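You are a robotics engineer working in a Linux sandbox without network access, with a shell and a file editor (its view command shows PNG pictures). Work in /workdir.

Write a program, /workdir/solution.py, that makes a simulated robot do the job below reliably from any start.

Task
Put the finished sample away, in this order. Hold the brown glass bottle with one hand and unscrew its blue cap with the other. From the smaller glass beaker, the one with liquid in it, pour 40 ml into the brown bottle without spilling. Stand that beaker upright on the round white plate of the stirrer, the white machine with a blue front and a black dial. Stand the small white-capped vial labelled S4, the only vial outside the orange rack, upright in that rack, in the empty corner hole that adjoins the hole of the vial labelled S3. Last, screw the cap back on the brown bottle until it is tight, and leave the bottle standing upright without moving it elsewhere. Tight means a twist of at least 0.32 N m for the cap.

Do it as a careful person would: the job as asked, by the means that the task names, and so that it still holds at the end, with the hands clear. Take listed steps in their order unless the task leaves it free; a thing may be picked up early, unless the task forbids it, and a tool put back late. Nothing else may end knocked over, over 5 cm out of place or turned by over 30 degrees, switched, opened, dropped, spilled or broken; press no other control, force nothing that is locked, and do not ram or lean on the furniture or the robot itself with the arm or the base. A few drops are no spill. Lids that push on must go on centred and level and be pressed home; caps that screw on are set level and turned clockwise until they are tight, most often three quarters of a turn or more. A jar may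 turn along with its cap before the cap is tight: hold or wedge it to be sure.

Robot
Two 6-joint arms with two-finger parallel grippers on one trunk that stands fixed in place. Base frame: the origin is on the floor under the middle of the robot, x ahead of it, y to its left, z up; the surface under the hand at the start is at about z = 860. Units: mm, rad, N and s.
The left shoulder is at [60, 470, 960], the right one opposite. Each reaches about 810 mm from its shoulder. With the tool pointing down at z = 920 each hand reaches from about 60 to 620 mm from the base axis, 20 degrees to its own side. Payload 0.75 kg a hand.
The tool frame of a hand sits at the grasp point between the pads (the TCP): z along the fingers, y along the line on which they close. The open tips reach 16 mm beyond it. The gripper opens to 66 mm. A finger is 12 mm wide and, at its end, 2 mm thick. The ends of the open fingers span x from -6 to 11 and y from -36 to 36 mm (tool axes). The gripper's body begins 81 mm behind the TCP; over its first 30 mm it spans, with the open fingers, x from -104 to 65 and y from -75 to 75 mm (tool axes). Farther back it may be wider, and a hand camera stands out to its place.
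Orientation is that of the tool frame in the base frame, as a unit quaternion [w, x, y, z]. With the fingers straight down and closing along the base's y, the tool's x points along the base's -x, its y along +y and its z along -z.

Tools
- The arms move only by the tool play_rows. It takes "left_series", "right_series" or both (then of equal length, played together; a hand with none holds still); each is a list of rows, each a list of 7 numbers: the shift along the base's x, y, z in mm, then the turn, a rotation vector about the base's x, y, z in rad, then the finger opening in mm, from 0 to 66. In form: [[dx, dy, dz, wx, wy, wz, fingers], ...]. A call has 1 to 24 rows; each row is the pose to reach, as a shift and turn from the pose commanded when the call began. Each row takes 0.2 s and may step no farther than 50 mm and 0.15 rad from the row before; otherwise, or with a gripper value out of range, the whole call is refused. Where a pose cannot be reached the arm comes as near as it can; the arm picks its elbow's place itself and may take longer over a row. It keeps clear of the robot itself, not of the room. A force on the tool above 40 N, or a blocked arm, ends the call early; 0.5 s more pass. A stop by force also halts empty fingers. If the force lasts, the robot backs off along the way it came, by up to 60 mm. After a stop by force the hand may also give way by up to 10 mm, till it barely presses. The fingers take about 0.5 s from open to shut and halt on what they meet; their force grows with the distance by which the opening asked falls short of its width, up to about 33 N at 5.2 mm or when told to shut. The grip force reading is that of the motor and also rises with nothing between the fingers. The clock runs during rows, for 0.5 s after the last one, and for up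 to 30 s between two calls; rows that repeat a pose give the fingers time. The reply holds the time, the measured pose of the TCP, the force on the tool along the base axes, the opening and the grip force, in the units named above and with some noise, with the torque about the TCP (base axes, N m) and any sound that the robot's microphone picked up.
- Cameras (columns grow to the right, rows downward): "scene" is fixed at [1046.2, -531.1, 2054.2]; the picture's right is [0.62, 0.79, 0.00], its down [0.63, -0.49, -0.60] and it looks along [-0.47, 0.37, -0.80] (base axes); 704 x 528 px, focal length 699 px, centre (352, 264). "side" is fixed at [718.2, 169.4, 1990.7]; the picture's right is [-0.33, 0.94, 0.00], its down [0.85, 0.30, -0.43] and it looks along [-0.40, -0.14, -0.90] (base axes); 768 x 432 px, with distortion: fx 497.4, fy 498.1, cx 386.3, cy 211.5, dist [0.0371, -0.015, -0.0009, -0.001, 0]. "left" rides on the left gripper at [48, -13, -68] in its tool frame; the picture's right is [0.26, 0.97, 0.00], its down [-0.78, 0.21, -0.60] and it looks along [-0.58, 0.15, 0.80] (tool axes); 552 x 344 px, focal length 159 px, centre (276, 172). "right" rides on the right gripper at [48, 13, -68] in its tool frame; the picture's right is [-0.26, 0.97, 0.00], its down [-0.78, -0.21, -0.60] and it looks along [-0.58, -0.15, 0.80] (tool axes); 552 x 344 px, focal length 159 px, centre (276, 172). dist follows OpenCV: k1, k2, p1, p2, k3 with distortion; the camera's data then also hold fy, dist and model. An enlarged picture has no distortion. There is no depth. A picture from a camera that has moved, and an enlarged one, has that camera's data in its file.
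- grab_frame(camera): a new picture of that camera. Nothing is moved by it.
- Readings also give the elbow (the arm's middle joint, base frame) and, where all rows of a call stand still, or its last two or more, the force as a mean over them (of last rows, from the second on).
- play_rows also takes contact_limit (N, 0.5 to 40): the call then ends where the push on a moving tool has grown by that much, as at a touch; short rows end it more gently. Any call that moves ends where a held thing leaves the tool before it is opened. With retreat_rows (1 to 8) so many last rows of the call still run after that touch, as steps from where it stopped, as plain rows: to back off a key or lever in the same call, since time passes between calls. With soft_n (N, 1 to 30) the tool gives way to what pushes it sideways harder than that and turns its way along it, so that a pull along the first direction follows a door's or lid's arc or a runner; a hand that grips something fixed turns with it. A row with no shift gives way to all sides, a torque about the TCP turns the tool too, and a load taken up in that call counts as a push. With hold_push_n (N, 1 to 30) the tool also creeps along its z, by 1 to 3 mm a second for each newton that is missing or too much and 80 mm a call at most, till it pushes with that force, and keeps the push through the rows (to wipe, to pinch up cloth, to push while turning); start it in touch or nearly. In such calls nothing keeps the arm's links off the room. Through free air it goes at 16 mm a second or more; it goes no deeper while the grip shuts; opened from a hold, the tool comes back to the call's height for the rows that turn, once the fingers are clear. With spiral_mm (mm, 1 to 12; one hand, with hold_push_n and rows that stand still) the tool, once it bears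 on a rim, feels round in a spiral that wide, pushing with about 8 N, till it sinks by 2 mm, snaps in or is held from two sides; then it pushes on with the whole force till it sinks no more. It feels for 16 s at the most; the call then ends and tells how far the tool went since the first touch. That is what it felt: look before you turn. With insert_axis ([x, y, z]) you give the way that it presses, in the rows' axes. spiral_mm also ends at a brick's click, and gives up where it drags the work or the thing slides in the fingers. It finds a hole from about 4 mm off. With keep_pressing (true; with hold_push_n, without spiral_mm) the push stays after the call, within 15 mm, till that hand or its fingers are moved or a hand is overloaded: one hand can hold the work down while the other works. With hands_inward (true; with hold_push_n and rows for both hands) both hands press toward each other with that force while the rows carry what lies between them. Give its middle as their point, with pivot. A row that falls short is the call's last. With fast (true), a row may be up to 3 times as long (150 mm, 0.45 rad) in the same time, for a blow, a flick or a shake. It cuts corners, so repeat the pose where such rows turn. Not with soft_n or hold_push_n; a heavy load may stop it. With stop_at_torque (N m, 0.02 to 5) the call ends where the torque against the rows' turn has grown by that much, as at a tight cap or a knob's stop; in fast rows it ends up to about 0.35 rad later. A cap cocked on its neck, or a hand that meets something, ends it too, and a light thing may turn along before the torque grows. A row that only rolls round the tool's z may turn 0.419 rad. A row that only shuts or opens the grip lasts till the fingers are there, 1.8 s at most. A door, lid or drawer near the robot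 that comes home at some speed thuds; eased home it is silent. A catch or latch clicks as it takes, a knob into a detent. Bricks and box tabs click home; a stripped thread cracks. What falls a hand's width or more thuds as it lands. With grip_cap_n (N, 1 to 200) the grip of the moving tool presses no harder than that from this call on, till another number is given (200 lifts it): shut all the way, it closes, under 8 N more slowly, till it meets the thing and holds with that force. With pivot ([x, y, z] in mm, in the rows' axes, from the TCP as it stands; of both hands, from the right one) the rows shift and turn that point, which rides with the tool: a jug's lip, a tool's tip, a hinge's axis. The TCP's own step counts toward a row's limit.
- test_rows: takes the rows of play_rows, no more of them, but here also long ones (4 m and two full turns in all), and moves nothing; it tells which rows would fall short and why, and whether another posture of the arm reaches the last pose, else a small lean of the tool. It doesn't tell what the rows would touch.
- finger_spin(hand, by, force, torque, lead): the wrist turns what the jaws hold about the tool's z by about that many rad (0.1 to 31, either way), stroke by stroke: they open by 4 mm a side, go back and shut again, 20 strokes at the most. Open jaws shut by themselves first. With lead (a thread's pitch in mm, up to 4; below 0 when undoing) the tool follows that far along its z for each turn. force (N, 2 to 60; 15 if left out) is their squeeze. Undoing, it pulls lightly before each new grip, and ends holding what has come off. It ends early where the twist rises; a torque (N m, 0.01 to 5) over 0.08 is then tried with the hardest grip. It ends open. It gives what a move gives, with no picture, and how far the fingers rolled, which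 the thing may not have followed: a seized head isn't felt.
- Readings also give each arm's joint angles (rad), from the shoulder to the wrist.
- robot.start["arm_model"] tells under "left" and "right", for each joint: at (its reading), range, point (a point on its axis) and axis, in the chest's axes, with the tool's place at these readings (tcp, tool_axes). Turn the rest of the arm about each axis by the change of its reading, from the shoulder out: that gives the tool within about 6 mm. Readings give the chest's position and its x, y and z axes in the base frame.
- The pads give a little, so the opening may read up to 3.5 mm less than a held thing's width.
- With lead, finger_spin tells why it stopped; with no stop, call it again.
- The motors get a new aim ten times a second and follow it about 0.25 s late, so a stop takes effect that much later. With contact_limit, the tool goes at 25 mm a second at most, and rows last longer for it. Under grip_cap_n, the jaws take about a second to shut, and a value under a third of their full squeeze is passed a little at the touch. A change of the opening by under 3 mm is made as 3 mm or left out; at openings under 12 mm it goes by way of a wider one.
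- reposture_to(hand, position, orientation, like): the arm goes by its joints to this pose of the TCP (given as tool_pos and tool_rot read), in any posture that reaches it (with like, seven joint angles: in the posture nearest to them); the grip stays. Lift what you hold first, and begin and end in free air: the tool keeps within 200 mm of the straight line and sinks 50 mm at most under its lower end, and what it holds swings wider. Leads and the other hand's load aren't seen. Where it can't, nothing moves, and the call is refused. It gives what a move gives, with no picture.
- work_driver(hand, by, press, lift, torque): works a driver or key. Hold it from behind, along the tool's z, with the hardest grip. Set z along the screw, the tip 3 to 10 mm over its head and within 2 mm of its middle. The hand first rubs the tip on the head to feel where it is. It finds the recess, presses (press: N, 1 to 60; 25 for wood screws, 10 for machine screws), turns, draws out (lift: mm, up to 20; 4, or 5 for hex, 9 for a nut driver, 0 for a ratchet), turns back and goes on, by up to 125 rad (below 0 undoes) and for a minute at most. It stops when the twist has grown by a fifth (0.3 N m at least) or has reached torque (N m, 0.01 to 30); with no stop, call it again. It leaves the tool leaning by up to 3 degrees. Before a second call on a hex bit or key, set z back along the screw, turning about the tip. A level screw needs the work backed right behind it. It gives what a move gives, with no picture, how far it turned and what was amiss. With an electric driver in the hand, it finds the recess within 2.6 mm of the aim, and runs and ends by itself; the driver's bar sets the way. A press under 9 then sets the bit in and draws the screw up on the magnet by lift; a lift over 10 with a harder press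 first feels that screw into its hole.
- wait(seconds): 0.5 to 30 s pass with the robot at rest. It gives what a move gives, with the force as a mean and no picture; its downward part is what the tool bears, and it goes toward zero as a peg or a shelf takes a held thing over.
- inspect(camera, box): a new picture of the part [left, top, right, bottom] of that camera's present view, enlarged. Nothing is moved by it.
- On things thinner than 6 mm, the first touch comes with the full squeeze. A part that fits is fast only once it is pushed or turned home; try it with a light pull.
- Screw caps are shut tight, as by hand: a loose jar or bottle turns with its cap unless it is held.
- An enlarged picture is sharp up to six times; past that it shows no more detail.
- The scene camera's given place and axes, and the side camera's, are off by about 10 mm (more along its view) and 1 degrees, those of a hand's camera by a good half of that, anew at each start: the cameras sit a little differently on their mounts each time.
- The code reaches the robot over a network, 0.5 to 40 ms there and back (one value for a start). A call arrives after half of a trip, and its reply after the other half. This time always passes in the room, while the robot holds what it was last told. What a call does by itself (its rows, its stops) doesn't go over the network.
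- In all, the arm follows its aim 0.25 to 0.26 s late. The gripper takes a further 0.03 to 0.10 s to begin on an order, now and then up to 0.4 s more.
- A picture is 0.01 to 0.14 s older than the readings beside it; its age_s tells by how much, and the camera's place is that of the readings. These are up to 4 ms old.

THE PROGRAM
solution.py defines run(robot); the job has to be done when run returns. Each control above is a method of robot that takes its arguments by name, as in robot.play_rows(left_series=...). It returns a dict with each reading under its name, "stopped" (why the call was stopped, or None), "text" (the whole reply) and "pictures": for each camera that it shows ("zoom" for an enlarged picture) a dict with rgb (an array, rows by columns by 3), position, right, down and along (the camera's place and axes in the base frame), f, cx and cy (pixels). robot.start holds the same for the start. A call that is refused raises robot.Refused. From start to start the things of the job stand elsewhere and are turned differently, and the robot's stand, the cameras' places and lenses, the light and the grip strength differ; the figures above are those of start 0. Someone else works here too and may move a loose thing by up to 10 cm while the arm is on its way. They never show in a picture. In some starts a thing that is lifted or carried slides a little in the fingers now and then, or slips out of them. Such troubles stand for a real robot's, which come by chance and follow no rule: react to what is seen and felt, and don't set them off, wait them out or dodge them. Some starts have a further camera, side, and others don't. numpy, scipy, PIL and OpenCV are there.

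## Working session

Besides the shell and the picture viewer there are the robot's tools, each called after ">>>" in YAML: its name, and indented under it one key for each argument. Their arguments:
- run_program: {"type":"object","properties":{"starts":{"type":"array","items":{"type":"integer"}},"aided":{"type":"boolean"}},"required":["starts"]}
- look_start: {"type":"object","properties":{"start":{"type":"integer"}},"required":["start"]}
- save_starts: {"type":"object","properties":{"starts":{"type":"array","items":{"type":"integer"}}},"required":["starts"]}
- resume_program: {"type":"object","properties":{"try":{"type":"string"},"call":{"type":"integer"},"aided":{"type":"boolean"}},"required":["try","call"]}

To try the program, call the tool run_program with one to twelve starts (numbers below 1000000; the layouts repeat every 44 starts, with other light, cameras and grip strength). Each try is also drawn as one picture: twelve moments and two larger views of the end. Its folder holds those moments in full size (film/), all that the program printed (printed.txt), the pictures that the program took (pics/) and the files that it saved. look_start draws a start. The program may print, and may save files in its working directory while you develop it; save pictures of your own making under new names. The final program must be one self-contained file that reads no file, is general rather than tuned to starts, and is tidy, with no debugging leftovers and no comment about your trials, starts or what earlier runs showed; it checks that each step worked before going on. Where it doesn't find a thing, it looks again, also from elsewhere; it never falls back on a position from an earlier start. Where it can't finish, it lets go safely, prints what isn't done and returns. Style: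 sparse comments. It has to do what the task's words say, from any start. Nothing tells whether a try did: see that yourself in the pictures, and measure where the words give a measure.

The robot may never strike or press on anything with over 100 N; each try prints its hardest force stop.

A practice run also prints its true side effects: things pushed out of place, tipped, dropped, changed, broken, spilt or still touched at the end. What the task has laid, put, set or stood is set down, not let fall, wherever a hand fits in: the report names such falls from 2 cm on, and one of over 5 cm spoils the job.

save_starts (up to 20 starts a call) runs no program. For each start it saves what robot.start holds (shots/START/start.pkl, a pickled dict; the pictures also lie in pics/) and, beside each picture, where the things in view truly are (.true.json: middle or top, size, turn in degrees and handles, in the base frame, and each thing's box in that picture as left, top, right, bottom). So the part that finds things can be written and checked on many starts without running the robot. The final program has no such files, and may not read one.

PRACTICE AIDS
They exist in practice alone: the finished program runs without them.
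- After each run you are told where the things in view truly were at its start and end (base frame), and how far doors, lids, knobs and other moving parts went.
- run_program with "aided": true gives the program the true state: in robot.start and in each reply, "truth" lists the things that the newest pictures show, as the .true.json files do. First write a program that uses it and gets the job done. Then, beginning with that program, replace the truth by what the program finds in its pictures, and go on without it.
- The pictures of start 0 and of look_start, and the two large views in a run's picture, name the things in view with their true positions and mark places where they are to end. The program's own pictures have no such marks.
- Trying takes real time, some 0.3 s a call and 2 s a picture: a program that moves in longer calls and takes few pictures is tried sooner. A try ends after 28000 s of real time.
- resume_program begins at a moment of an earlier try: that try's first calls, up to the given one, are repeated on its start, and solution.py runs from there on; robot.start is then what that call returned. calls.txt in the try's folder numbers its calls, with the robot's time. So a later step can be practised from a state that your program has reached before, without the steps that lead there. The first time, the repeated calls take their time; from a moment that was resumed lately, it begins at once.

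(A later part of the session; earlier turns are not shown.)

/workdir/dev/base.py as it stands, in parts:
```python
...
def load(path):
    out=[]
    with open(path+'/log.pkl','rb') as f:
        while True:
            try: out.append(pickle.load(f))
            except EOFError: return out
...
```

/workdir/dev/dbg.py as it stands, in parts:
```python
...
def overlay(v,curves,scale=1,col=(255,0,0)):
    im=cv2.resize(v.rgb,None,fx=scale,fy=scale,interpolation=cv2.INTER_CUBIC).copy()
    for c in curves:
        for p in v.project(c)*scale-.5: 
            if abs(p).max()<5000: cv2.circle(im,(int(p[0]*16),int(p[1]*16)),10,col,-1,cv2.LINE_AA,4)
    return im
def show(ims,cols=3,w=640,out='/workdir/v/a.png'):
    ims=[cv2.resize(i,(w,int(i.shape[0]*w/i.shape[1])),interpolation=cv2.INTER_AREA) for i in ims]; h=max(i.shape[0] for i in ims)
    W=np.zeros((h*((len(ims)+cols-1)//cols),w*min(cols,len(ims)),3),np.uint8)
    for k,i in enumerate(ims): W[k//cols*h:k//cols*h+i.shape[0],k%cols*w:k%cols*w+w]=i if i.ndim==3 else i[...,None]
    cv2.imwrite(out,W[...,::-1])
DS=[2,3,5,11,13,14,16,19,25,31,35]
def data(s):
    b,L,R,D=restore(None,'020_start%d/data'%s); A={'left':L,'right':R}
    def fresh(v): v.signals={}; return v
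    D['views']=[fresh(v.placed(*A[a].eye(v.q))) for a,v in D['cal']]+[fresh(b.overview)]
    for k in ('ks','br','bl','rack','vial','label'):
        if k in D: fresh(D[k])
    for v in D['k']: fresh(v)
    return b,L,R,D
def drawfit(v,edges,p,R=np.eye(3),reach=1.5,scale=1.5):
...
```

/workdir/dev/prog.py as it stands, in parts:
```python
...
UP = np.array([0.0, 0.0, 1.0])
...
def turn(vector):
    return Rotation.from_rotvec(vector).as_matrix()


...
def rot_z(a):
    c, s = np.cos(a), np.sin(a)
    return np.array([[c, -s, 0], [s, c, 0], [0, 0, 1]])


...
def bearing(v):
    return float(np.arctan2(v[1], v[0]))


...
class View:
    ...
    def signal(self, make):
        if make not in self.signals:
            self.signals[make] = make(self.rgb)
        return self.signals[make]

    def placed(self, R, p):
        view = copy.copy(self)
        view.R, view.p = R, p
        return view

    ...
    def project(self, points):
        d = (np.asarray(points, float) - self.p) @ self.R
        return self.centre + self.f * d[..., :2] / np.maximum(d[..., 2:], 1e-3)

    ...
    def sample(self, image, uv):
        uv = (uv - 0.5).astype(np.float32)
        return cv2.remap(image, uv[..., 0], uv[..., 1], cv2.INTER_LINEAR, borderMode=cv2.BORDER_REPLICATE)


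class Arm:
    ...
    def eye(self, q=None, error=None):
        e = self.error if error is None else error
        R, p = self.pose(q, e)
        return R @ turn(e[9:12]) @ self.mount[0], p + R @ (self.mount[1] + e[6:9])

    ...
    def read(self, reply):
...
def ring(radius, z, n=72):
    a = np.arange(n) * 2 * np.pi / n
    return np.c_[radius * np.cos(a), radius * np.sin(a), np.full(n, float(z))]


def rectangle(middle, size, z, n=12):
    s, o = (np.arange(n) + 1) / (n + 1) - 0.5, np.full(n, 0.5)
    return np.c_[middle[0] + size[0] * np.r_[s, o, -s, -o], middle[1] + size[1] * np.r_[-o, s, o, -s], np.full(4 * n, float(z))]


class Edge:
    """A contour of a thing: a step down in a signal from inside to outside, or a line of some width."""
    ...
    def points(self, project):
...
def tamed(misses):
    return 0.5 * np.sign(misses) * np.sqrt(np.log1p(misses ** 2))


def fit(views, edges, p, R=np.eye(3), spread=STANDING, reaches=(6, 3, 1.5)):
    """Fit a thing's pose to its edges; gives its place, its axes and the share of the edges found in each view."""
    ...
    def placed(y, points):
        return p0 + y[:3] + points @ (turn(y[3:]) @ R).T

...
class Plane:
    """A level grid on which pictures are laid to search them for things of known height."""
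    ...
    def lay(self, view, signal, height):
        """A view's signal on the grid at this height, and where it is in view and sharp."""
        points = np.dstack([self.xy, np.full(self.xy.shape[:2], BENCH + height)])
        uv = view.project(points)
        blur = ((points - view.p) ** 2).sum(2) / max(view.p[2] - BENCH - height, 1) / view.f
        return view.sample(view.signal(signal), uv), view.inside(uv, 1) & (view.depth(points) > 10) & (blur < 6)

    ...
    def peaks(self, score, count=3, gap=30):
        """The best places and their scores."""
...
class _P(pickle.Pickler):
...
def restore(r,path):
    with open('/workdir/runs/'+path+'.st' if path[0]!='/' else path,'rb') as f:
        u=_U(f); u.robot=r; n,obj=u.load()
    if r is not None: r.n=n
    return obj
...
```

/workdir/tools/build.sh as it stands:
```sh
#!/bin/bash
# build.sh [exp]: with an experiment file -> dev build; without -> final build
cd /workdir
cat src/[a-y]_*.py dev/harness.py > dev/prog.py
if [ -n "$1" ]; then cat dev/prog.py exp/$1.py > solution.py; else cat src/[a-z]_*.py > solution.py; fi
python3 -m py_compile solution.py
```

View /workdir/v/a.png

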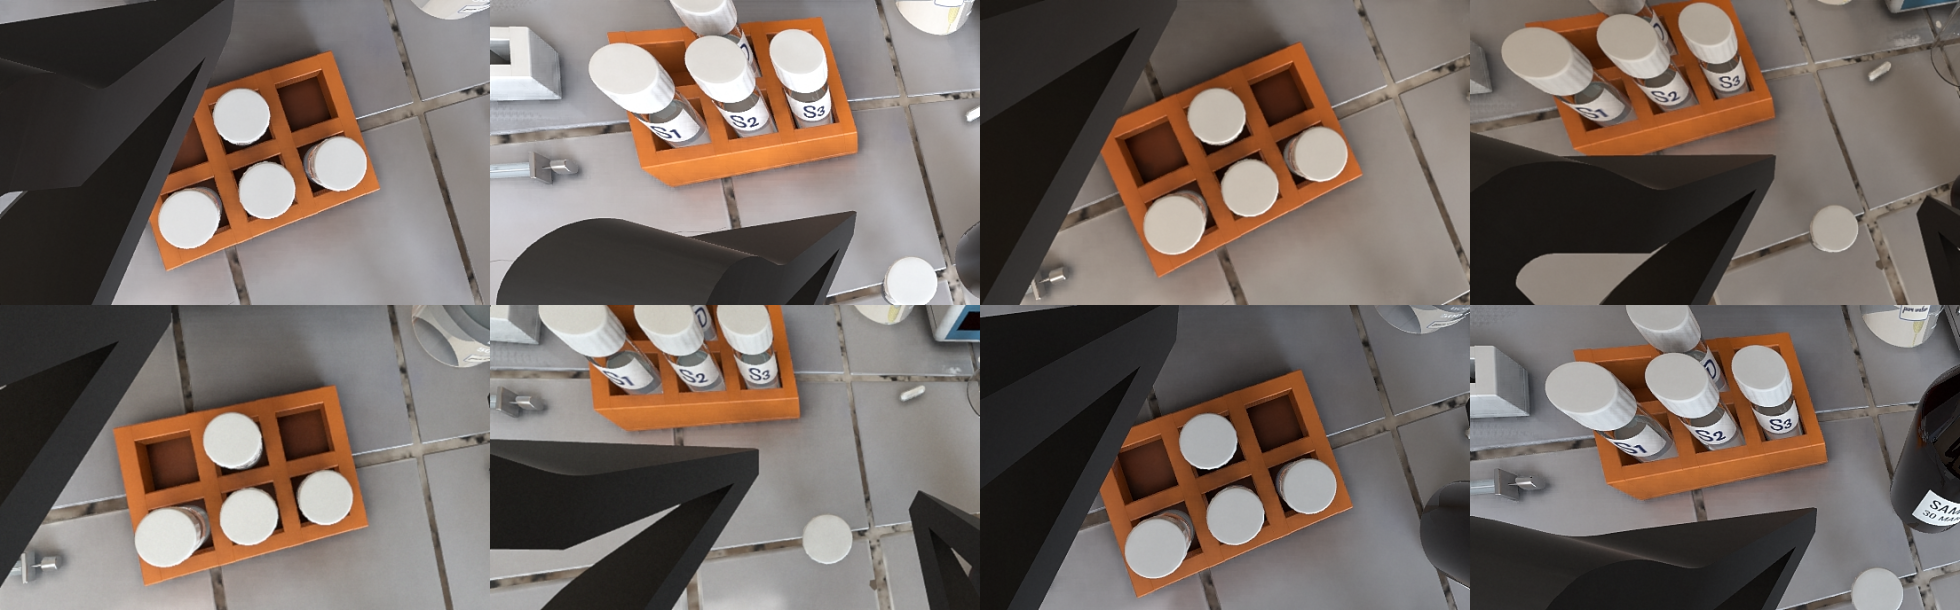

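```bash
cd /workdir; cat > src/d_things.py <<'E'


class Thing:
    """Something that stands on the bench: its outline as (radius, height) steps, its looks and its place."""

    name, outline, circles, edges = '', [], [], []
    SURE = 0.45

    def __init__(self, place=None):
        self.place, self.axes = place, np.eye(3)

    def middle(self):
        return self.place + self.outline[-1][1] / 2 * UP

    def size(self):
        return float(np.hypot(self.outline[0][0], self.outline[-1][1] / 2)) + 10

    def gap(self, points):
        """Distance from the nearest of these points."""
        d = points - self.place
        out = np.hypot(d[:, 0], d[:, 1])
        return min(float(np.hypot(np.maximum(out - r, 0), np.maximum(d[:, 2] - h, 0)).min()) for r, h in self.outline)


def cap_edges(foot):
    return [Edge([ring(23.7, foot), ring(23.7, foot + 25), ring(23.1, foot + 26)], blueness, 15, hull=True)]


class Cap(Thing):
    name, outline = 'blue cap', [(23.5, 26)]
    circles, edges = [(23, 26, blueness, 25)], cap_edges(0)


class Bottle(Thing):
    name, outline = 'brown bottle', [(35, 92), (28, 106), (23.5, 146)]
    BODY = [Edge([ring(35, 3), ring(35, 88), ring(17.5, 113)], darkness, 15, hull=True, keep=lambda p: p[:, 2] < 110)]
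    NECK = [Edge([ring(17.5, 113), ring(17.5, 136)], darkness, 12, hull=True, keep=lambda p: p[:, 2] > 116)]


class Beaker(Thing):
    name, outline = 'small beaker', [(28, 71)]
    circles = [(26, 70, darkness, 6, True)]
    edges = [Edge([ring(26.2, 70)], darkness, 6, width=1.3)]


class Vial(Thing):
    name, outline = 'vial S4', [(15, 60)]
    circles = [(14.7, 60, brightness, 8)]
    edges = [Edge([ring(14.7, 60)], brightness, 5, either=True)]


class Rack(Thing):
    """Its x points to the back, away from the robot."""

    name, outline = 'orange rack', [(83, 65)]
    HOLES = [(x, y) for x in (-21, 21) for y in (-42, 0, 42)]
    edges = [Edge([rectangle((0, 0), (94, 136), 26, 30)], orangeness, 20)] + [
        Edge([rectangle(hole, (32, 32), 26, 6)], darkness, 6) for hole in HOLES]

    def search(self, plane, views):
        """Place, heading and score of the best orange grid."""
        votes, count = 0, 0
        for view in views:
            flat, valid = plane.lay(view, orangeness, 26)
            votes, count = votes + (flat > np.median(flat[valid]) + 70 if valid.any() else 0) * valid, count + valid
        share = (votes / np.maximum(count, 3)).astype(np.float32)
        s = np.arange(-66, 67) * plane.step
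        found = []
        for heading in np.radians(np.arange(-88, 90, 4)):
            x, y = np.abs(np.dstack(np.meshgrid(s, s, indexing='ij')) @ rot_z(heading)[:2, :2]).transpose(2, 0, 1)
            inside = (x < 47) & (y < 68)
            frame = inside & ~((np.abs(x - 21) < 16) & ((y < 16) | (np.abs(y - 42) < 16)))
            around = (x < 55) & (y < 76) & ~inside
            score = cv2.filter2D(share, -1, (frame / frame.sum() - around / around.sum()).astype(np.float32))
            found.append((*plane.peaks(score, 1)[0], heading))
        return max(found, key=lambda entry: entry[1])
E
tools/build.sh d1; cd dev; cat > t1.py <<'E'
from dbg import *
F=pickle.load(open('found.pkl','rb')); ims=[]; labs=[]
TURN=(10,10,1,1e-5,1e-5,.1)
def unwrap(v,p,k=6):
    a,z=np.meshgrid(bearing(v.p-p)+np.arange(-17,17,1/k)/14,np.arange(44,14,-1/k))
    return v.sample(v.rgb,v.project(p+np.dstack([14*np.cos(a),14*np.sin(a),z])))
for s in DS:
    b,L,R,D=data(s); t=time.time(); pl=Plane((270,-520),(850,320)); p,sc,h=Rack().search(pl,D['views']); t=time.time()-t
    p2,R2,sh=fit([D['rack']],Rack.edges,p,rot_z(h),spread=TURN,reaches=(6,3,1.5,1))
    p3,R3,sh3=fit([D['label']],Rack.edges,p,rot_z(h),spread=TURN,reaches=(6,3,1.5,1))
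    V,_,shv=fit([D['vial']],Vial.edges,F[s]['V'],reaches=(6,3,1.5,1))
    print(s,p-D['H']-[-23,41,0],'%.2f %d'%(sc,np.degrees(h)),p2-p,'%.1f %.2f'%(np.degrees(bearing(R2[:,0])),sh[0]),p3-p,'%.2f %.1fs'%(sh3[0],t),'V',V-F[s]['V'],'%.2f'%shv[0])
    F[s]['rack']=p2,R2
    if s in(3,13,19): ims.append(drawfit(D['rack'],Rack.edges,p2,R2))
    labs.append(np.vstack([unwrap(D['label'],p3+R3@[-21,y,0]) for y in(42,0,-42)]))
pickle.dump(F,open('found.pkl','wb'))
W=np.hstack(labs[:9]); T=np.hstack([cv2.resize(i,(W.shape[1]//3,380),interpolation=cv2.INTER_AREA) for i in ims]); cv2.imwrite('/workdir/v/a.png',np.vstack([T,W[:,:T.shape[1]]])[...,::-1])
E
python3 t1.py
```

```text
2 [-2.  -5.5  0. ] 0.22 4 [ 2.8 -0.5  1.8] 2.6 0.62 [ 3.5  3.7 -0.8] 0.40 1.6s V [ 4.8  2.4 -1.2] 0.81
3 [ 4.5 -1.   0. ] 0.24 4 [0.9 0.2 0.6] 2.9 0.63 [ 0.4  1.3 -0.7] 0.38 1.4s V [ 1.7  0.2 -0.2] 0.85
5 [ 0.  -6.5  0. ] 0.21 4 [0.4 0.9 1.8] 2.2 0.73 [-0.9 -0.8  1.9] 0.36 1.3s V [ 0.3 -0.6  0.5] 0.92
11 [-23.  -60.5   0. ] 0.25 -84 [ 0.1 -2.8  1.2] -86.9 0.23 [-1.6 -0.1  0.5] 0.18 1.3s V [ 1.1  0.4 -0.7] 0.99
13 [-21.5 -18.5   0. ] 0.24 -88 [-1.6 -0.   2.1] -86.4 0.52 [-3.2  0.3  1.2] 0.31 1.2s V [ 0.7  0.1 -0.5] 0.99
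14 [-20. -62.   0.] 0.25 -84 [ 1.6 -2.3  1.1] -86.8 0.23 [-0.1 -0.3  0.2] 0.10 1.3s V [ 2.1 -0.5  0.6] 0.86
16 [-26. -17.   0.] 0.25 -88 [-0.3 -0.2  1.1] -86.6 0.46 [-3.9  1.1 -0.1] 0.26 1.2s V [-1.7  1.8 -1.3] 0.99
19 [-29.  -21.5   0. ] 0.25 -88 [-0.3  0.5  0.7] -86.7 0.49 [2.4 0.8 0. ] 0.22 1.2s V [ 1.7 -1.   0. ] 0.92
25 [-1.5 -1.   0. ] 0.25 4 [2.  0.7 0.8] 2.9 0.70 [0.6 0.6 0.1] 0.40 1.2s V [ 0.5 -0.7 -0.2] 0.99
31 [-9.5  3.5  0. ] 0.24 4 [ 2.  -0.5  1.7] 3.6 0.71 [ 0.8  1.1 -0.1] 0.42 1.3s V [ 1.1  1.1 -0.3] 0.93
35 [-1.5 -3.5  0. ] 0.25 4 [ 1.6 -0.3 -0.7] 2.7 0.68 [ 1.4  0.4 -0.8] 0.36 1.1s V [ 1.2  0.2 -0.6] 0.88
```

View /workdir/v/a.png

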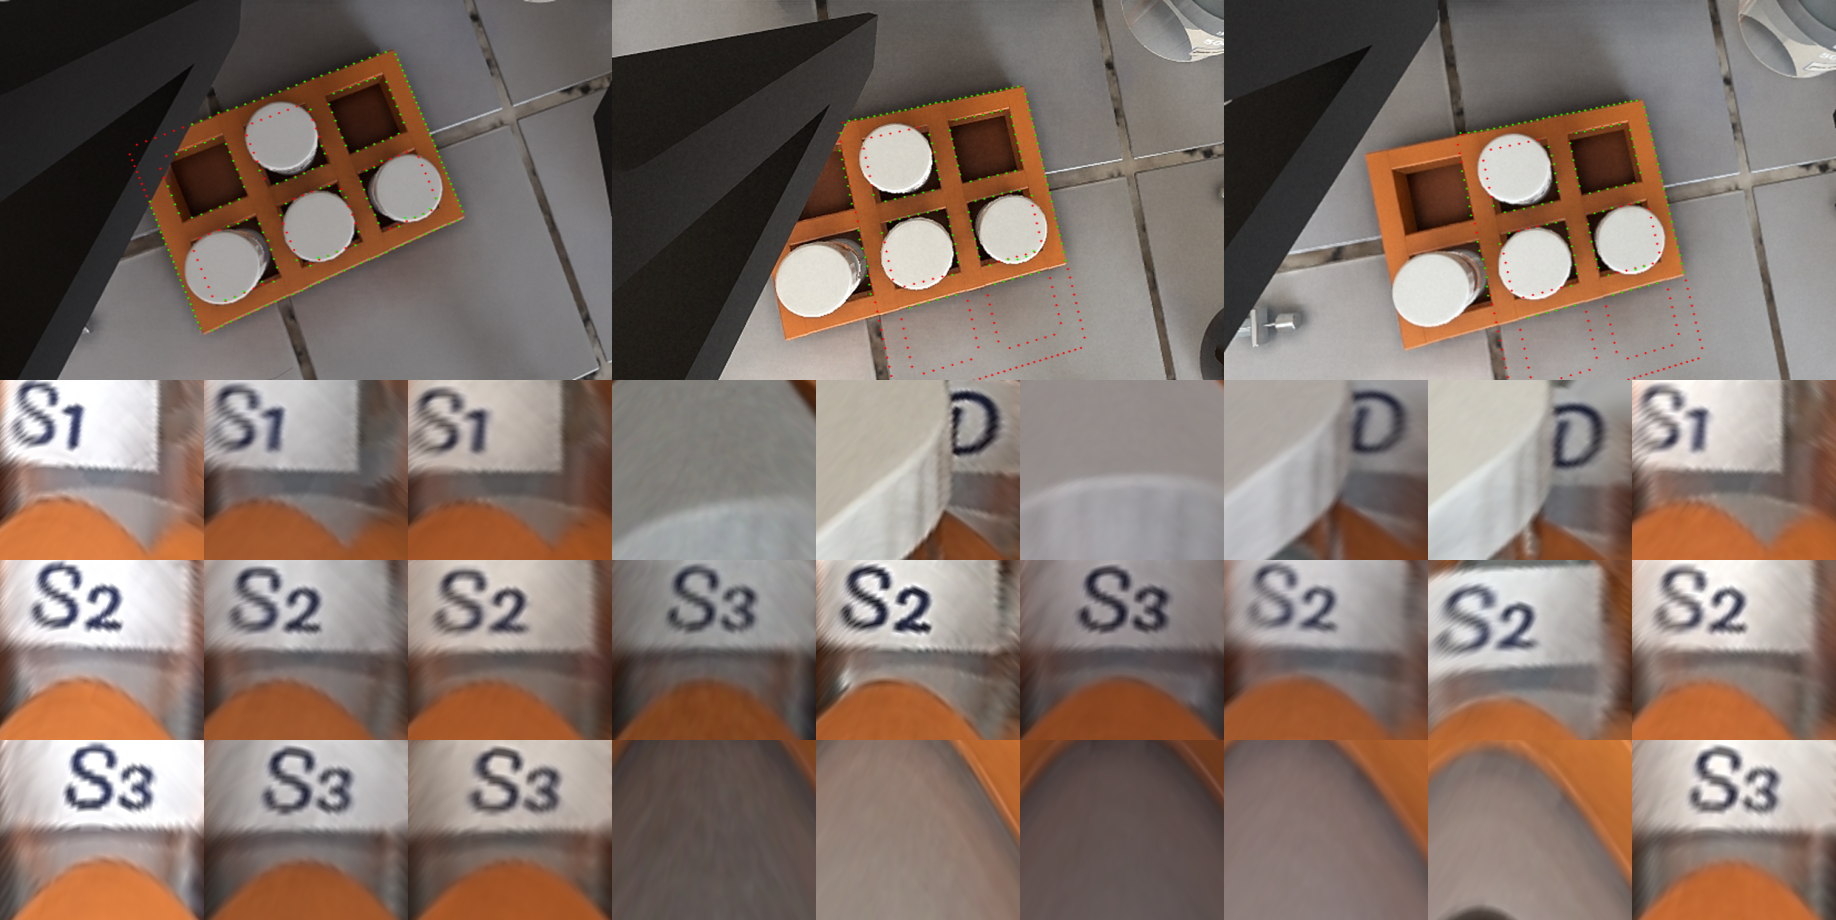

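```bash
cd /workdir; python3 - <<'E'
s=open('src/d_things.py').read()
s=s[:s.index("    def search(self, plane, views):")]+'''    def search(self, plane, views):
        """Place, score and heading of the best orange rectangle."""
        votes, count = 0, 0
        for view in views:
            flat, valid = plane.lay(view, orangeness, 22)
            if valid.any():
                orange = (flat > np.median(flat[valid]) + 70) & valid
                votes += cv2.morphologyEx(orange.astype(np.uint8), cv2.MORPH_CLOSE, np.ones((31, 31))) * valid
                count += valid.astype(int)
        share = (votes / np.maximum(count, 3)).astype(np.float32)
        s = np.arange(-66, 67) * plane.step
        found = []
        for heading in np.radians(np.arange(-88, 90, 4)):
            x, y = np.abs(np.dstack(np.meshgrid(s, s, indexing='ij')) @ rot_z(heading)[:2, :2]).transpose(2, 0, 1)
            inside = (x < 47) & (y < 68)
            around = (x < 62) & (y < 83) & ~inside
            score = cv2.filter2D(share, -1, (inside / inside.sum() - around / around.sum()).astype(np.float32))
            found.append((*plane.peaks(score, 1)[0], heading))
        return max(found, key=lambda entry: entry[1])


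def label_scores(view, foot):
    """How well the label of a vial reads as S1, S2 and S3."""
    a, z = np.meshgrid(bearing(view.p - foot) + np.arange(-20, 20, 0.25) / 14, np.arange(49, 25, -0.25))
    flat = view.sample(view.signal(darkness), view.project(foot + np.dstack([14 * np.cos(a), 14 * np.sin(a), z])))

    def ink(image):
        return cv2.GaussianBlur(image, (0, 0), 1.5) - cv2.GaussianBlur(image, (0, 0), 6)

    scores = []
    for digit in '123':
        best = -1
        for scale in (0.9, 1.0, 1.1):
            text = np.zeros((120, 160), np.uint8)
            cv2.putText(text, 'S', (12, 100), cv2.FONT_HERSHEY_SIMPLEX, 3.7, 255, 9)
            cv2.putText(text, digit, (86, 100), cv2.FONT_HERSHEY_SIMPLEX, 2.6, 255, 9)
            text = cv2.resize(text, None, fx=scale / 2, fy=0.5, interpolation=cv2.INTER_AREA).astype(np.float32)
            best = max(best, cv2.matchTemplate(ink(flat), ink(text), cv2.TM_CCOEFF_NORMED).max())
        scores.append(float(best))
    return scores
'''
open('src/d_things.py','w').write(s)
E
tools/build.sh d1; cd dev; cat > t1.py <<'E'
from dbg import *
F=pickle.load(open('found.pkl','rb')); ims=[]; labs=[]
TURN=(10,10,1,1e-5,1e-5,.1)
for s in DS:
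    b,L,R,D=data(s); t=time.time(); pl=Plane((270,-520),(850,320)); p,sc,h=Rack().search(pl,D['views']); t=time.time()-t
    p2,R2,sh=fit([D['rack']],Rack.edges,p,rot_z(h),spread=TURN,reaches=(10,6,3,1.5,1))
    p3,R3,sh3=fit([D['label']],Rack.edges,p,rot_z(h),spread=TURN,reaches=(10,6,3,1.5,1))
    print(s,p-D['H']-[-23,41,0],'%.2f %d'%(sc,np.degrees(h)),p2-p,'%.1f %.2f'%(np.degrees(bearing(R2[:,0])),sh[0]),p3-p,'%.2f %.1fs'%(sh3[0],t),[np.round(label_scores(D['label'],p3+R3@[-21,y,0]),2).tolist() for y in(42,0,-42)])
    F[s]['rack']=p2,R2
pickle.dump(F,open('found.pkl','wb'))
E
python3 t1.py
```

```text
2 [-2. -4.  0.] 0.51 0 [ 2.8 -2.   1.8] 2.6 0.62 [ 3.5  2.2 -0.8] 0.41 1.2s [[0.69, 0.54, 0.47], [0.57, 0.74, 0.57], [0.62, 0.72, 0.7]]
3 [4.5 0.5 0. ] 0.53 4 [ 0.9 -1.3  0.6] 2.9 0.63 [ 0.4 -0.2 -0.7] 0.38 1.0s [[0.7, 0.54, 0.49], [0.54, 0.73, 0.55], [0.61, 0.71, 0.69]]
5 [ 0. -5.  0.] 0.47 0 [ 0.4 -0.6  1.8] 2.2 0.73 [-0.9 -2.3  1.9] 0.37 1.1s [[0.74, 0.58, 0.51], [0.57, 0.75, 0.56], [0.65, 0.71, 0.7]]
11 [-6.5  2.5  0. ] 0.57 4 [ 1.  -1.8  1. ] 3.3 0.63 [-0.3  1.1  0. ] 0.39 1.0s [[0.63, 0.43, 0.37], [0.52, 0.7, 0.48], [0.59, 0.67, 0.65]]
13 [-3.5  4.   0. ] 0.58 4 [ 0.2 -0.3  1.4] 3.6 0.64 [-0.9  0.2  0.8] 0.43 1.1s [[0.77, 0.61, 0.54], [0.6, 0.77, 0.58], [0.64, 0.72, 0.69]]
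14 [-3.5  1.   0. ] 0.59 4 [ 2.5 -1.2  1.6] 3.2 0.63 [ 1.4  0.7 -0.1] 0.33 1.1s [[0.73, 0.56, 0.51], [0.57, 0.76, 0.57], [0.62, 0.7, 0.7]]
16 [-8.   5.5  0. ] 0.56 0 [ 1.7 -0.7 -0.1] 3.4 0.70 [-0.1  0.9  0.1] 0.36 1.2s [[0.65, 0.51, 0.45], [0.52, 0.72, 0.52], [0.61, 0.68, 0.66]]
19 [-11.   1.   0.] 0.60 0 [ 1.7  0.  -0.5] 3.3 0.73 [ 2.2  0.4 -0.4] 0.34 1.0s [[0.7, 0.54, 0.47], [0.56, 0.76, 0.55], [0.64, 0.71, 0.69]]
25 [0.  0.5 0. ] 0.51 4 [ 0.5 -0.8  0.8] 2.9 0.70 [-0.9 -0.9  0.1] 0.40 1.1s [[0.67, 0.51, 0.44], [0.52, 0.71, 0.5], [0.6, 0.69, 0.67]]
31 [-8.   3.5  0. ] 0.49 4 [ 0.5 -0.5  1.7] 3.6 0.71 [-0.7  1.1 -0.1] 0.42 1.0s [[0.72, 0.57, 0.5], [0.59, 0.77, 0.59], [0.64, 0.73, 0.71]]
35 [-1.5 -3.5  0. ] 0.51 0 [ 1.6 -0.3 -0.7] 2.7 0.68 [ 1.4  0.4 -0.8] 0.36 1.2s [[0.6, 0.46, 0.38], [0.54, 0.68, 0.52], [0.62, 0.67, 0.66]]
```

```bash
cd /workdir/dev; cat > t1.py <<'E'
from dbg import *
b,L,R,D=data(3); ims=[]
for a,v in (D['cal'][15],D['cal'][4]):
    arm=L if a=='left' else R
    v=v.placed(*arm.mount)
    for y in (33,-33):
        k=5; z,x=np.meshgrid(np.arange(30,-60,-1/k),np.arange(-45,45,1/k))
        im=v.sample(v.rgb,v.project(np.dstack([x,0*x+y,z]))).copy(); im=(255*(im/255.)**.55).astype(np.uint8)
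        for zz in range(20,-60,-10):
            for xx in range(-40,45,10): cv2.circle(im,((30-zz)*k,(xx+45)*k),2,(255,0,0) if zz or xx else (0,255,0),-1)
        ims.append(im)
show(ims,cols=4,w=450)
E
python3 t1.py
```

```text
(no output)
```

View /workdir/v/a.png

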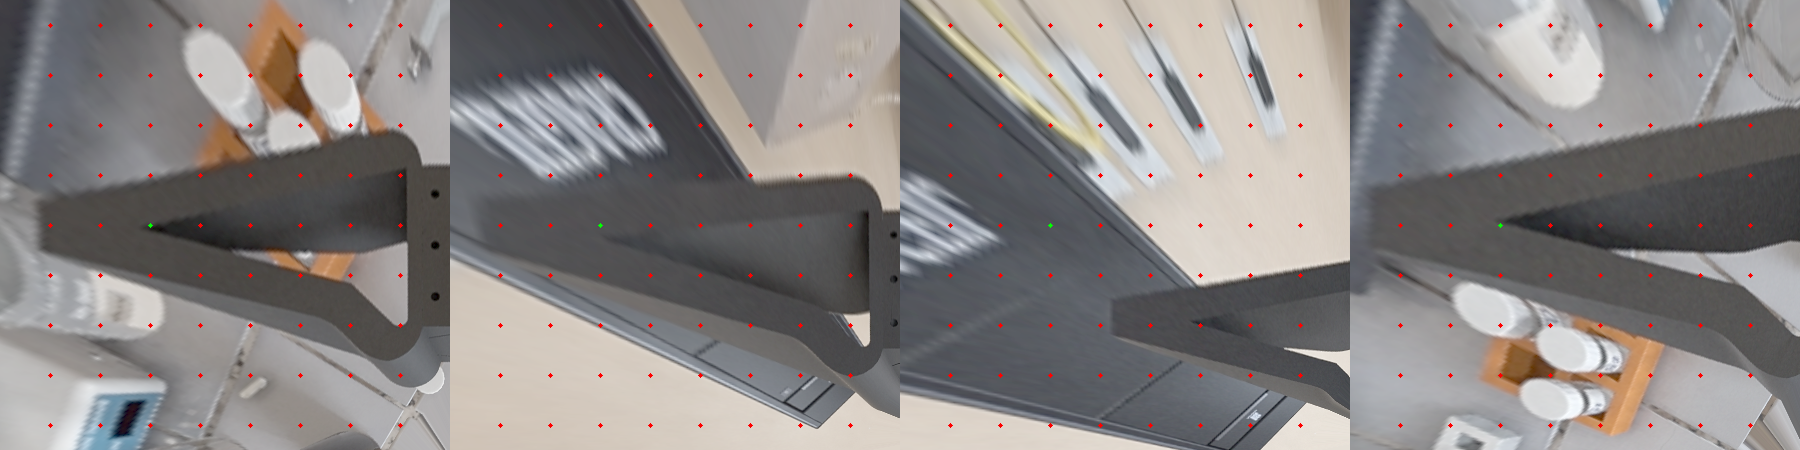

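```bash
cd /workdir/dev; cat > t1.py <<'E'
from dbg import *
ims=[]
for s in (3,5,16):
  b,L,R,D=data(s); print(s,L.error[6:9],R.error[6:9],L.error[9:12]*57,R.error[9:12]*57)
  for a,v in (D['cal'][11],D['cal'][0]):
    arm=L if a=='left' else R; e=arm.error
    v=v.placed(turn(e[9:12])@arm.mount[0],arm.mount[1]+e[6:9])
    for y in (33,-33):
        k=5; z,x=np.meshgrid(np.arange(30,-70,-1/k),np.arange(-30,35,1/k))
        im=v.sample(v.rgb,v.project(np.dstack([x,0*x+y,z]))).copy(); im=(255*(im/255.)**.55).astype(np.uint8)
        for zz in range(20,-70,-10):
            for xx in range(-20,35,10): cv2.circle(im,((30-zz)*k,(xx+30)*k),2,(255,0,0) if zz or xx else (0,255,0),-1)
        ims.append(im)
show(ims,cols=4,w=490)
E
python3 t1.py
```

```text
3 [ 4.  -0.3 -7.2] [-3.2 -8.   6. ] [-0.  -0.2  0. ] [-0.1 -0.2  0. ]
5 [-6.6 -3.3  0.2] [-7.3  5.3  8.4] [0. 0. 0.] [-0.2  0.4 -0.1]
16 [-8.   5.3 -0.8] [-4.5 -6.5  5.1] [ 0.6  0.  -0. ] [ 0.1 -0.4  0.1]
```

View /workdir/v/a.png

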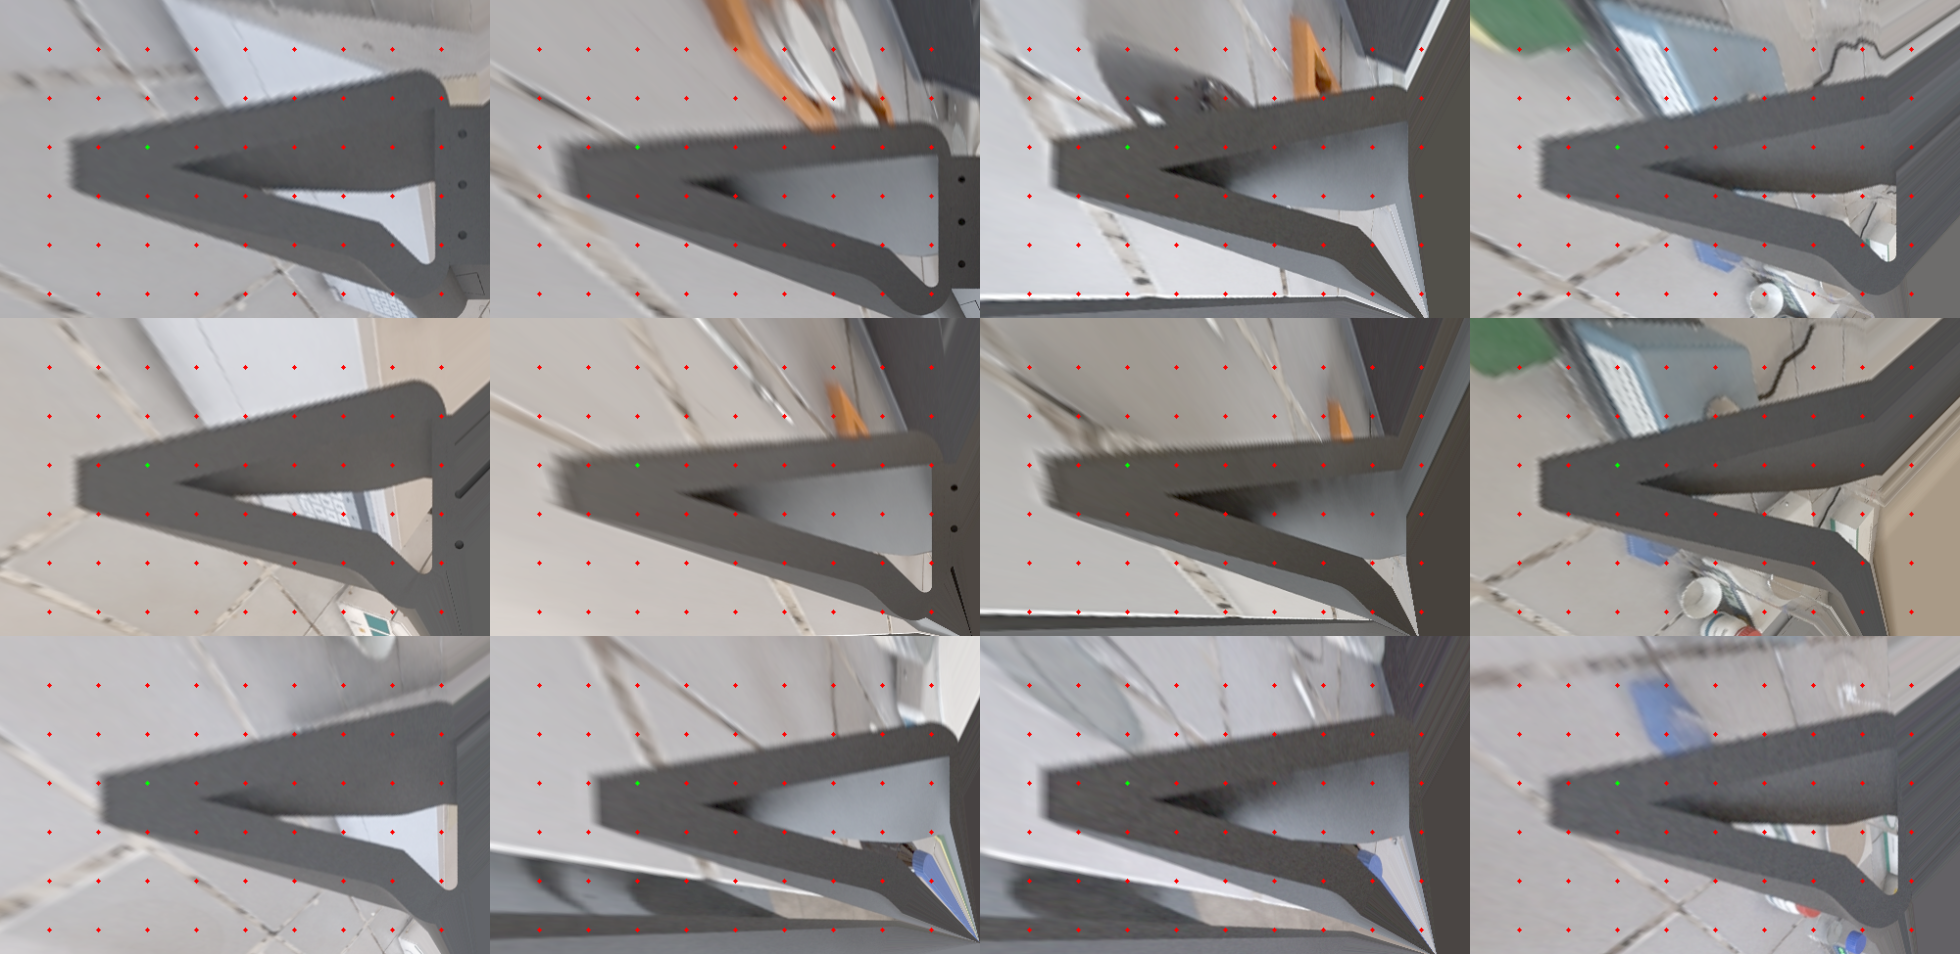

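```bash
cd /workdir/dev; cat > t1.py <<'E'
from dbg import *
out={}; ims=[]
for s in DS:
  b,L,R,D=data(s)
  for arm in (L,R):
    vs=[v for a,v in D['cal'] if a==arm.side]; v=copy.copy(vs[0]); v.signals={}
    v.rgb=np.percentile([w.rgb for w in vs],75,axis=0).astype(np.uint8); e=arm.error
    out[s,arm.side]=(v.placed(*arm.mount),e.copy())
    print(s,arm.side[0],arm.mount[1],arm.mount[1]+e[6:9],end=' | ')
    if s in(16,31): ims.append(v.rgb)
  print()
with open('fing.st','wb') as f: prog._P(f).dump((0,out))
print(v.rgb.shape,v.f)
show(ims,cols=2,w=700)
E
python3 t1.py
```

```text
2 l [ 47.4 -12.4 -68.5] [ 52.8 -23.5 -75.6] | 2 r [ 47.6  12.6 -67.9] [ 49.5  12.9 -68.6] | 
3 l [ 47.5 -12.7 -68.6] [ 51.6 -12.9 -75.9] | 3 r [ 47.6  13.  -67.9] [ 44.3   4.9 -61.9] | 
5 l [ 47.5 -12.7 -68.9] [ 40.9 -16.  -68.7] | 5 r [ 47.2  12.6 -68. ] [ 39.9  18.  -59.6] | 
11 l [ 47.5 -12.9 -68.9] [ 52.2 -13.  -68.4] | 11 r [ 47.5  12.9 -68.1] [ 55.8  10.9 -73.7] | 
13 l [ 47.6 -12.5 -69.2] [ 53.4 -15.  -72.2] | 13 r [ 47.   12.4 -67.9] [ 42.7  14.7 -62.9] | 
14 l [ 47.4 -12.7 -68.8] [ 43.8 -14.2 -68.2] | 14 r [ 47.4  12.6 -67.9] [ 39.2  15.8 -63.5] | 
16 l [ 47.6 -12.6 -68.8] [ 39.6  -7.3 -69.6] | 16 r [ 47.3  12.3 -68.4] [ 42.8   5.8 -63.2] | 
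19 l [ 47.5 -12.4 -68.9] [ 39.7  -7.  -65.4] | 19 r [ 47.6  12.5 -67.8] [ 50.7  18.8 -74.9] | 
25 l [ 47.8 -12.7 -68.9] [ 52.9 -12.8 -71.8] | 25 r [ 47.4  12.6 -67.9] [ 49.9  10.2 -69.4] | 
31 l [ 47.4 -13.1 -68.9] [ 48.9 -15.2 -70.6] | 31 r [ 47.7  12.8 -68. ] [ 51.3  14.9 -74.8] | 
35 l [ 47.1 -12.7 -68.8] [ 46.6 -11.7 -66.7] | 35 r [ 47.3  12.5 -68.1] [ 58.5  16.5 -79.7] | 
(344, 552, 3) 158.8
```

View /workdir/v/a.png

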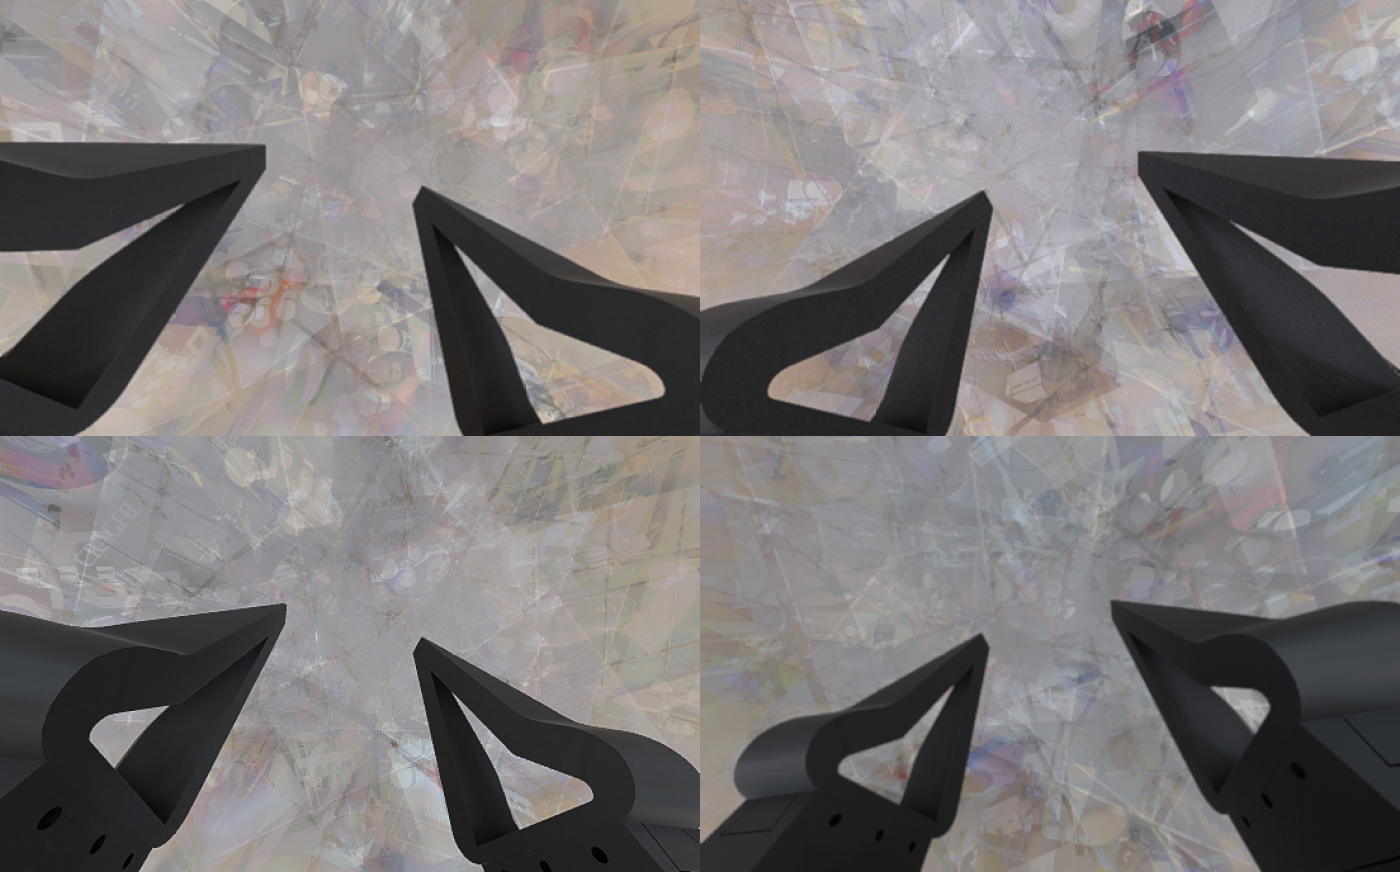

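```bash
cd /workdir/dev; cat > t1.py <<'E'
from dbg import *
from scipy.ndimage import map_coordinates, binary_fill_holes
out=restore(None,'/workdir/dev/fing.st')
def sdf(rgb):
    g=cv2.resize(rgb.mean(2).astype(np.float32),None,fx=3,fy=3,interpolation=cv2.INTER_CUBIC)
    m=(g<(np.percentile(g,8)+np.percentile(g,65))/2).astype(np.uint8)
    return (cv2.distanceTransform(1-m,cv2.DIST_L2,5)-cv2.distanceTransform(m,cv2.DIST_L2,5))/3
S={k:sdf(v.rgb) for k,(v,e) in out.items()}
def model(m):
    tz,xa,xb,xa2,xo,yo,xo2,yo2=m
    P=np.vstack([np.linspace([xa,33,tz],[xb,33,tz],7)[1:-1],np.linspace([xa,33,tz],[xa2,33,-35],10)[1:],np.linspace([xo,yo,tz],[xo2,yo2,-15],8)[1:]])
    return np.vstack([P,P*[1,-1,1]])
def res(k,x,m):
    v,e=out[k]; w=v.placed(turn(x[3:])@v.R,v.p+x[:3]); uv=w.project(model(m))*3-.5
    return map_coordinates(S[k],uv.T[::-1],order=1,mode='nearest')
K=list(out); m=np.array([15.5,-1,8.5,-10,8.5,35,16,43]); X=np.array([out[k][1][6:12] for k in K])
sp=np.array([2,2,3,.008,.008,.008])
for i,k in enumerate(K): X[i]=least_squares(lambda x:np.r_[res(k,x,m)/2,(x-out[k][1][6:12])/sp],X[i],x_scale=sp,diff_step=None).x
def allres(z): return np.concatenate([np.r_[tamed(res(k,z[8+6*i:14+6*i],z[:8])/.5)*2,(z[8+6*i:14+6*i]-np.r_[out[k][1][6:9],0,0,0])/sp] for i,k in enumerate(K)])
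z=least_squares(allres,np.r_[m,X.ravel()],x_scale=np.r_[np.ones(8),np.tile(sp,len(K))],max_nfev=30).x
print(z[:8].round(2).tolist())
for i,k in enumerate(K):
    x=z[8+6*i:14+6*i]; print(k,x[:3],x[:3]-out[k][1][6:9],x[3:]*57.3,'%.2f'%res(k,x,z[:8]).std(), end='\n' if i%2 else ' | ')
E
python3 t1.py
```

```text
[15.04, -0.95, 8.59, -10.63, 8.52, 34.4, 16.1, 43.13]
(2, 'left') [ 4.2 -8.4 -9.3] [-1.2  2.8 -2.3] [ 1.3 -0.4 -0.1] 1.07 | (2, 'right') [ 1.8 -0.1 -1. ] [-0.1 -0.4 -0.3] [-0.6 -0.4  0.1] 1.02
(3, 'left') [ 3.6  0.  -7.6] [-0.4  0.3 -0.4] [ 0.3 -0.2 -0.5] 0.90 | (3, 'right') [-3.1 -9.2  5.3] [ 0.1 -1.2 -0.7] [-0.6  0.  -0.4] 0.30
(5, 'left') [-5.8 -3.   0.1] [ 0.8  0.3 -0. ] [ 0.4 -0.6 -0.5] 1.14 | (5, 'right') [-6.8  4.8  7.4] [ 0.6 -0.6 -1. ] [-0.7 -0.   0.1] 1.44
(11, 'left') [4.9 0.  1.2] [0.1 0.2 0.7] [ 0.   0.2 -0.4] 0.85 | (11, 'right') [ 6.4 -2.4 -5.8] [-2.  -0.5 -0.2] [-0.4  0.   0.8] 0.98
(13, 'left') [ 5.7 -1.8 -3.1] [-0.   0.7 -0.1] [ 1.1  0.1 -0.2] 0.81 | (13, 'right') [-3.4  1.5  4.8] [ 0.9 -0.8 -0.3] [-0.8 -0.6  0.5] 0.89
(14, 'left') [-3.1 -1.   0.7] [0.6 0.4 0.1] [-0.1  0.  -0.2] 1.07 | (14, 'right') [-7.5  1.7  4.5] [ 0.7 -1.5  0.2] [-0.8 -0.4 -0. ] 1.00
(16, 'left') [-7.   6.3  2. ] [1.  0.9 2.8] [0.5 0.4 0.1] 1.24 | (16, 'right') [-4.  -7.1  4.6] [ 0.5 -0.6 -0.5] [-0.6 -0.2 -0.1] 0.32
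(19, 'left') [-7.8  7.2  3.8] [0.  1.8 0.4] [ 0.5 -0.2  0.1] 0.32 | (19, 'right') [ 3.2  3.7 -5.8] [ 0.2 -2.5  1.3] [-1.3  0.1 -0.2] 0.80
(25, 'left') [ 4.4 -0.2 -2.8] [-0.6 -0.   0.2] [ 0.8 -0.1 -0.3] 0.93 | (25, 'right') [ 2.5 -3.7 -1.5] [ 0.1 -1.3  0. ] [-0.6  0.  -0.3] 0.69
(31, 'left') [ 2.4 -1.1 -1.9] [ 0.9  1.  -0.3] [ 0.5  0.4 -0.2] 0.98 | (31, 'right') [ 3.   1.4 -7.3] [-0.6 -0.6 -0.6] [-0.5  0.   0.4] 1.08
(35, 'left') [-0.3  1.   1.7] [ 0.2  0.1 -0.4] [-0.2 -0.5 -0.6] 0.95 | (35, 'right') [ 9.9  2.8 -9.5] [-1.3 -1.2  2.1] [-0.4  0.2  0.5] 0.98
```

```bash
cd /workdir/dev; python3 - <<'E'
s=open('t1.py').read()
s=s[:s.index("for i,k in enumerate(K):\n    x=z")]+'''
np.set_printoptions(precision=1,linewidth=250)
for side in('left','right'):
    Rr=np.array([res(k,z[8+6*i:14+6*i],z[:8]) for i,k in enumerate(K) if k[1]==side]); print(side); print(Rr.mean(0).reshape(2,-1)); print(Rr.std(0).reshape(2,-1))
ims=[]
for i in (8,9):
    v,e=out[K[i]]; x=z[8+6*i:14+6*i]; im=overlay(v.placed(turn(x[3:])@v.R,v.p+x[:3]),[model(z[:8])],4); ims.append((255*(im[400:1200,600:1600]/255.)**.6).astype(np.uint8))
show(ims,cols=2,w=900)
'''
open('t1.py','w').write(s)
E
python3 t1.py
```

```text
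[15.04, -0.95, 8.59, -10.63, 8.52, 34.4, 16.1, 43.13]
left
[[ 0.6  0.6  0.6  0.5  0.4  0.2  0.1  0.1  0.1 -0.  -0.1 -0.1 -0.1 -0.2 -0.2 -0.2 -0.2 -0.3 -0.1 -0.1 -0. ]
 [-0.4 -0.4 -0.3 -0.4 -0.2 -0.4 -0.   0.4  0.7  1.2  1.6  2.1  2.7  3.3  0.2  0.2  0.2  0.3  0.1  0.1  0.1]]
[[0.9 1.  1.  1.1 1.  0.8 0.8 0.8 0.7 0.7 0.7 0.7 0.6 0.6 0.3 0.2 0.2 0.3 0.3 0.4 0.5]
 [0.5 0.4 0.4 0.4 0.5 0.2 0.3 0.2 0.3 0.5 0.6 0.8 1.  1.1 0.5 0.4 0.2 0.1 0.3 0.4 0.7]]
right
[[-0.4 -0.4 -0.3 -0.3 -0.3 -0.3  0.1  0.5  0.8  1.2  1.7  2.1  2.6  3.1  0.1  0.2  0.2  0.   0.2  0.   0.2]
 [ 0.1  0.1  0.1  0.1  0.1 -0.   0.1 -0.  -0.  -0.1 -0.2 -0.4 -0.5 -0.7 -0.2 -0.2 -0.2 -0.  -0.1 -0.1 -0.1]]
[[0.3 0.4 0.3 0.4 0.3 0.4 0.4 0.4 0.5 0.6 0.7 0.9 1.1 1.5 0.4 0.3 0.2 0.2 0.2 0.3 0.4]
 [0.3 0.3 0.3 0.3 0.3 0.2 0.2 0.3 0.3 0.4 0.5 0.6 0.7 0.9 0.3 0.3 0.2 0.2 0.2 0.2 0.3]]
```

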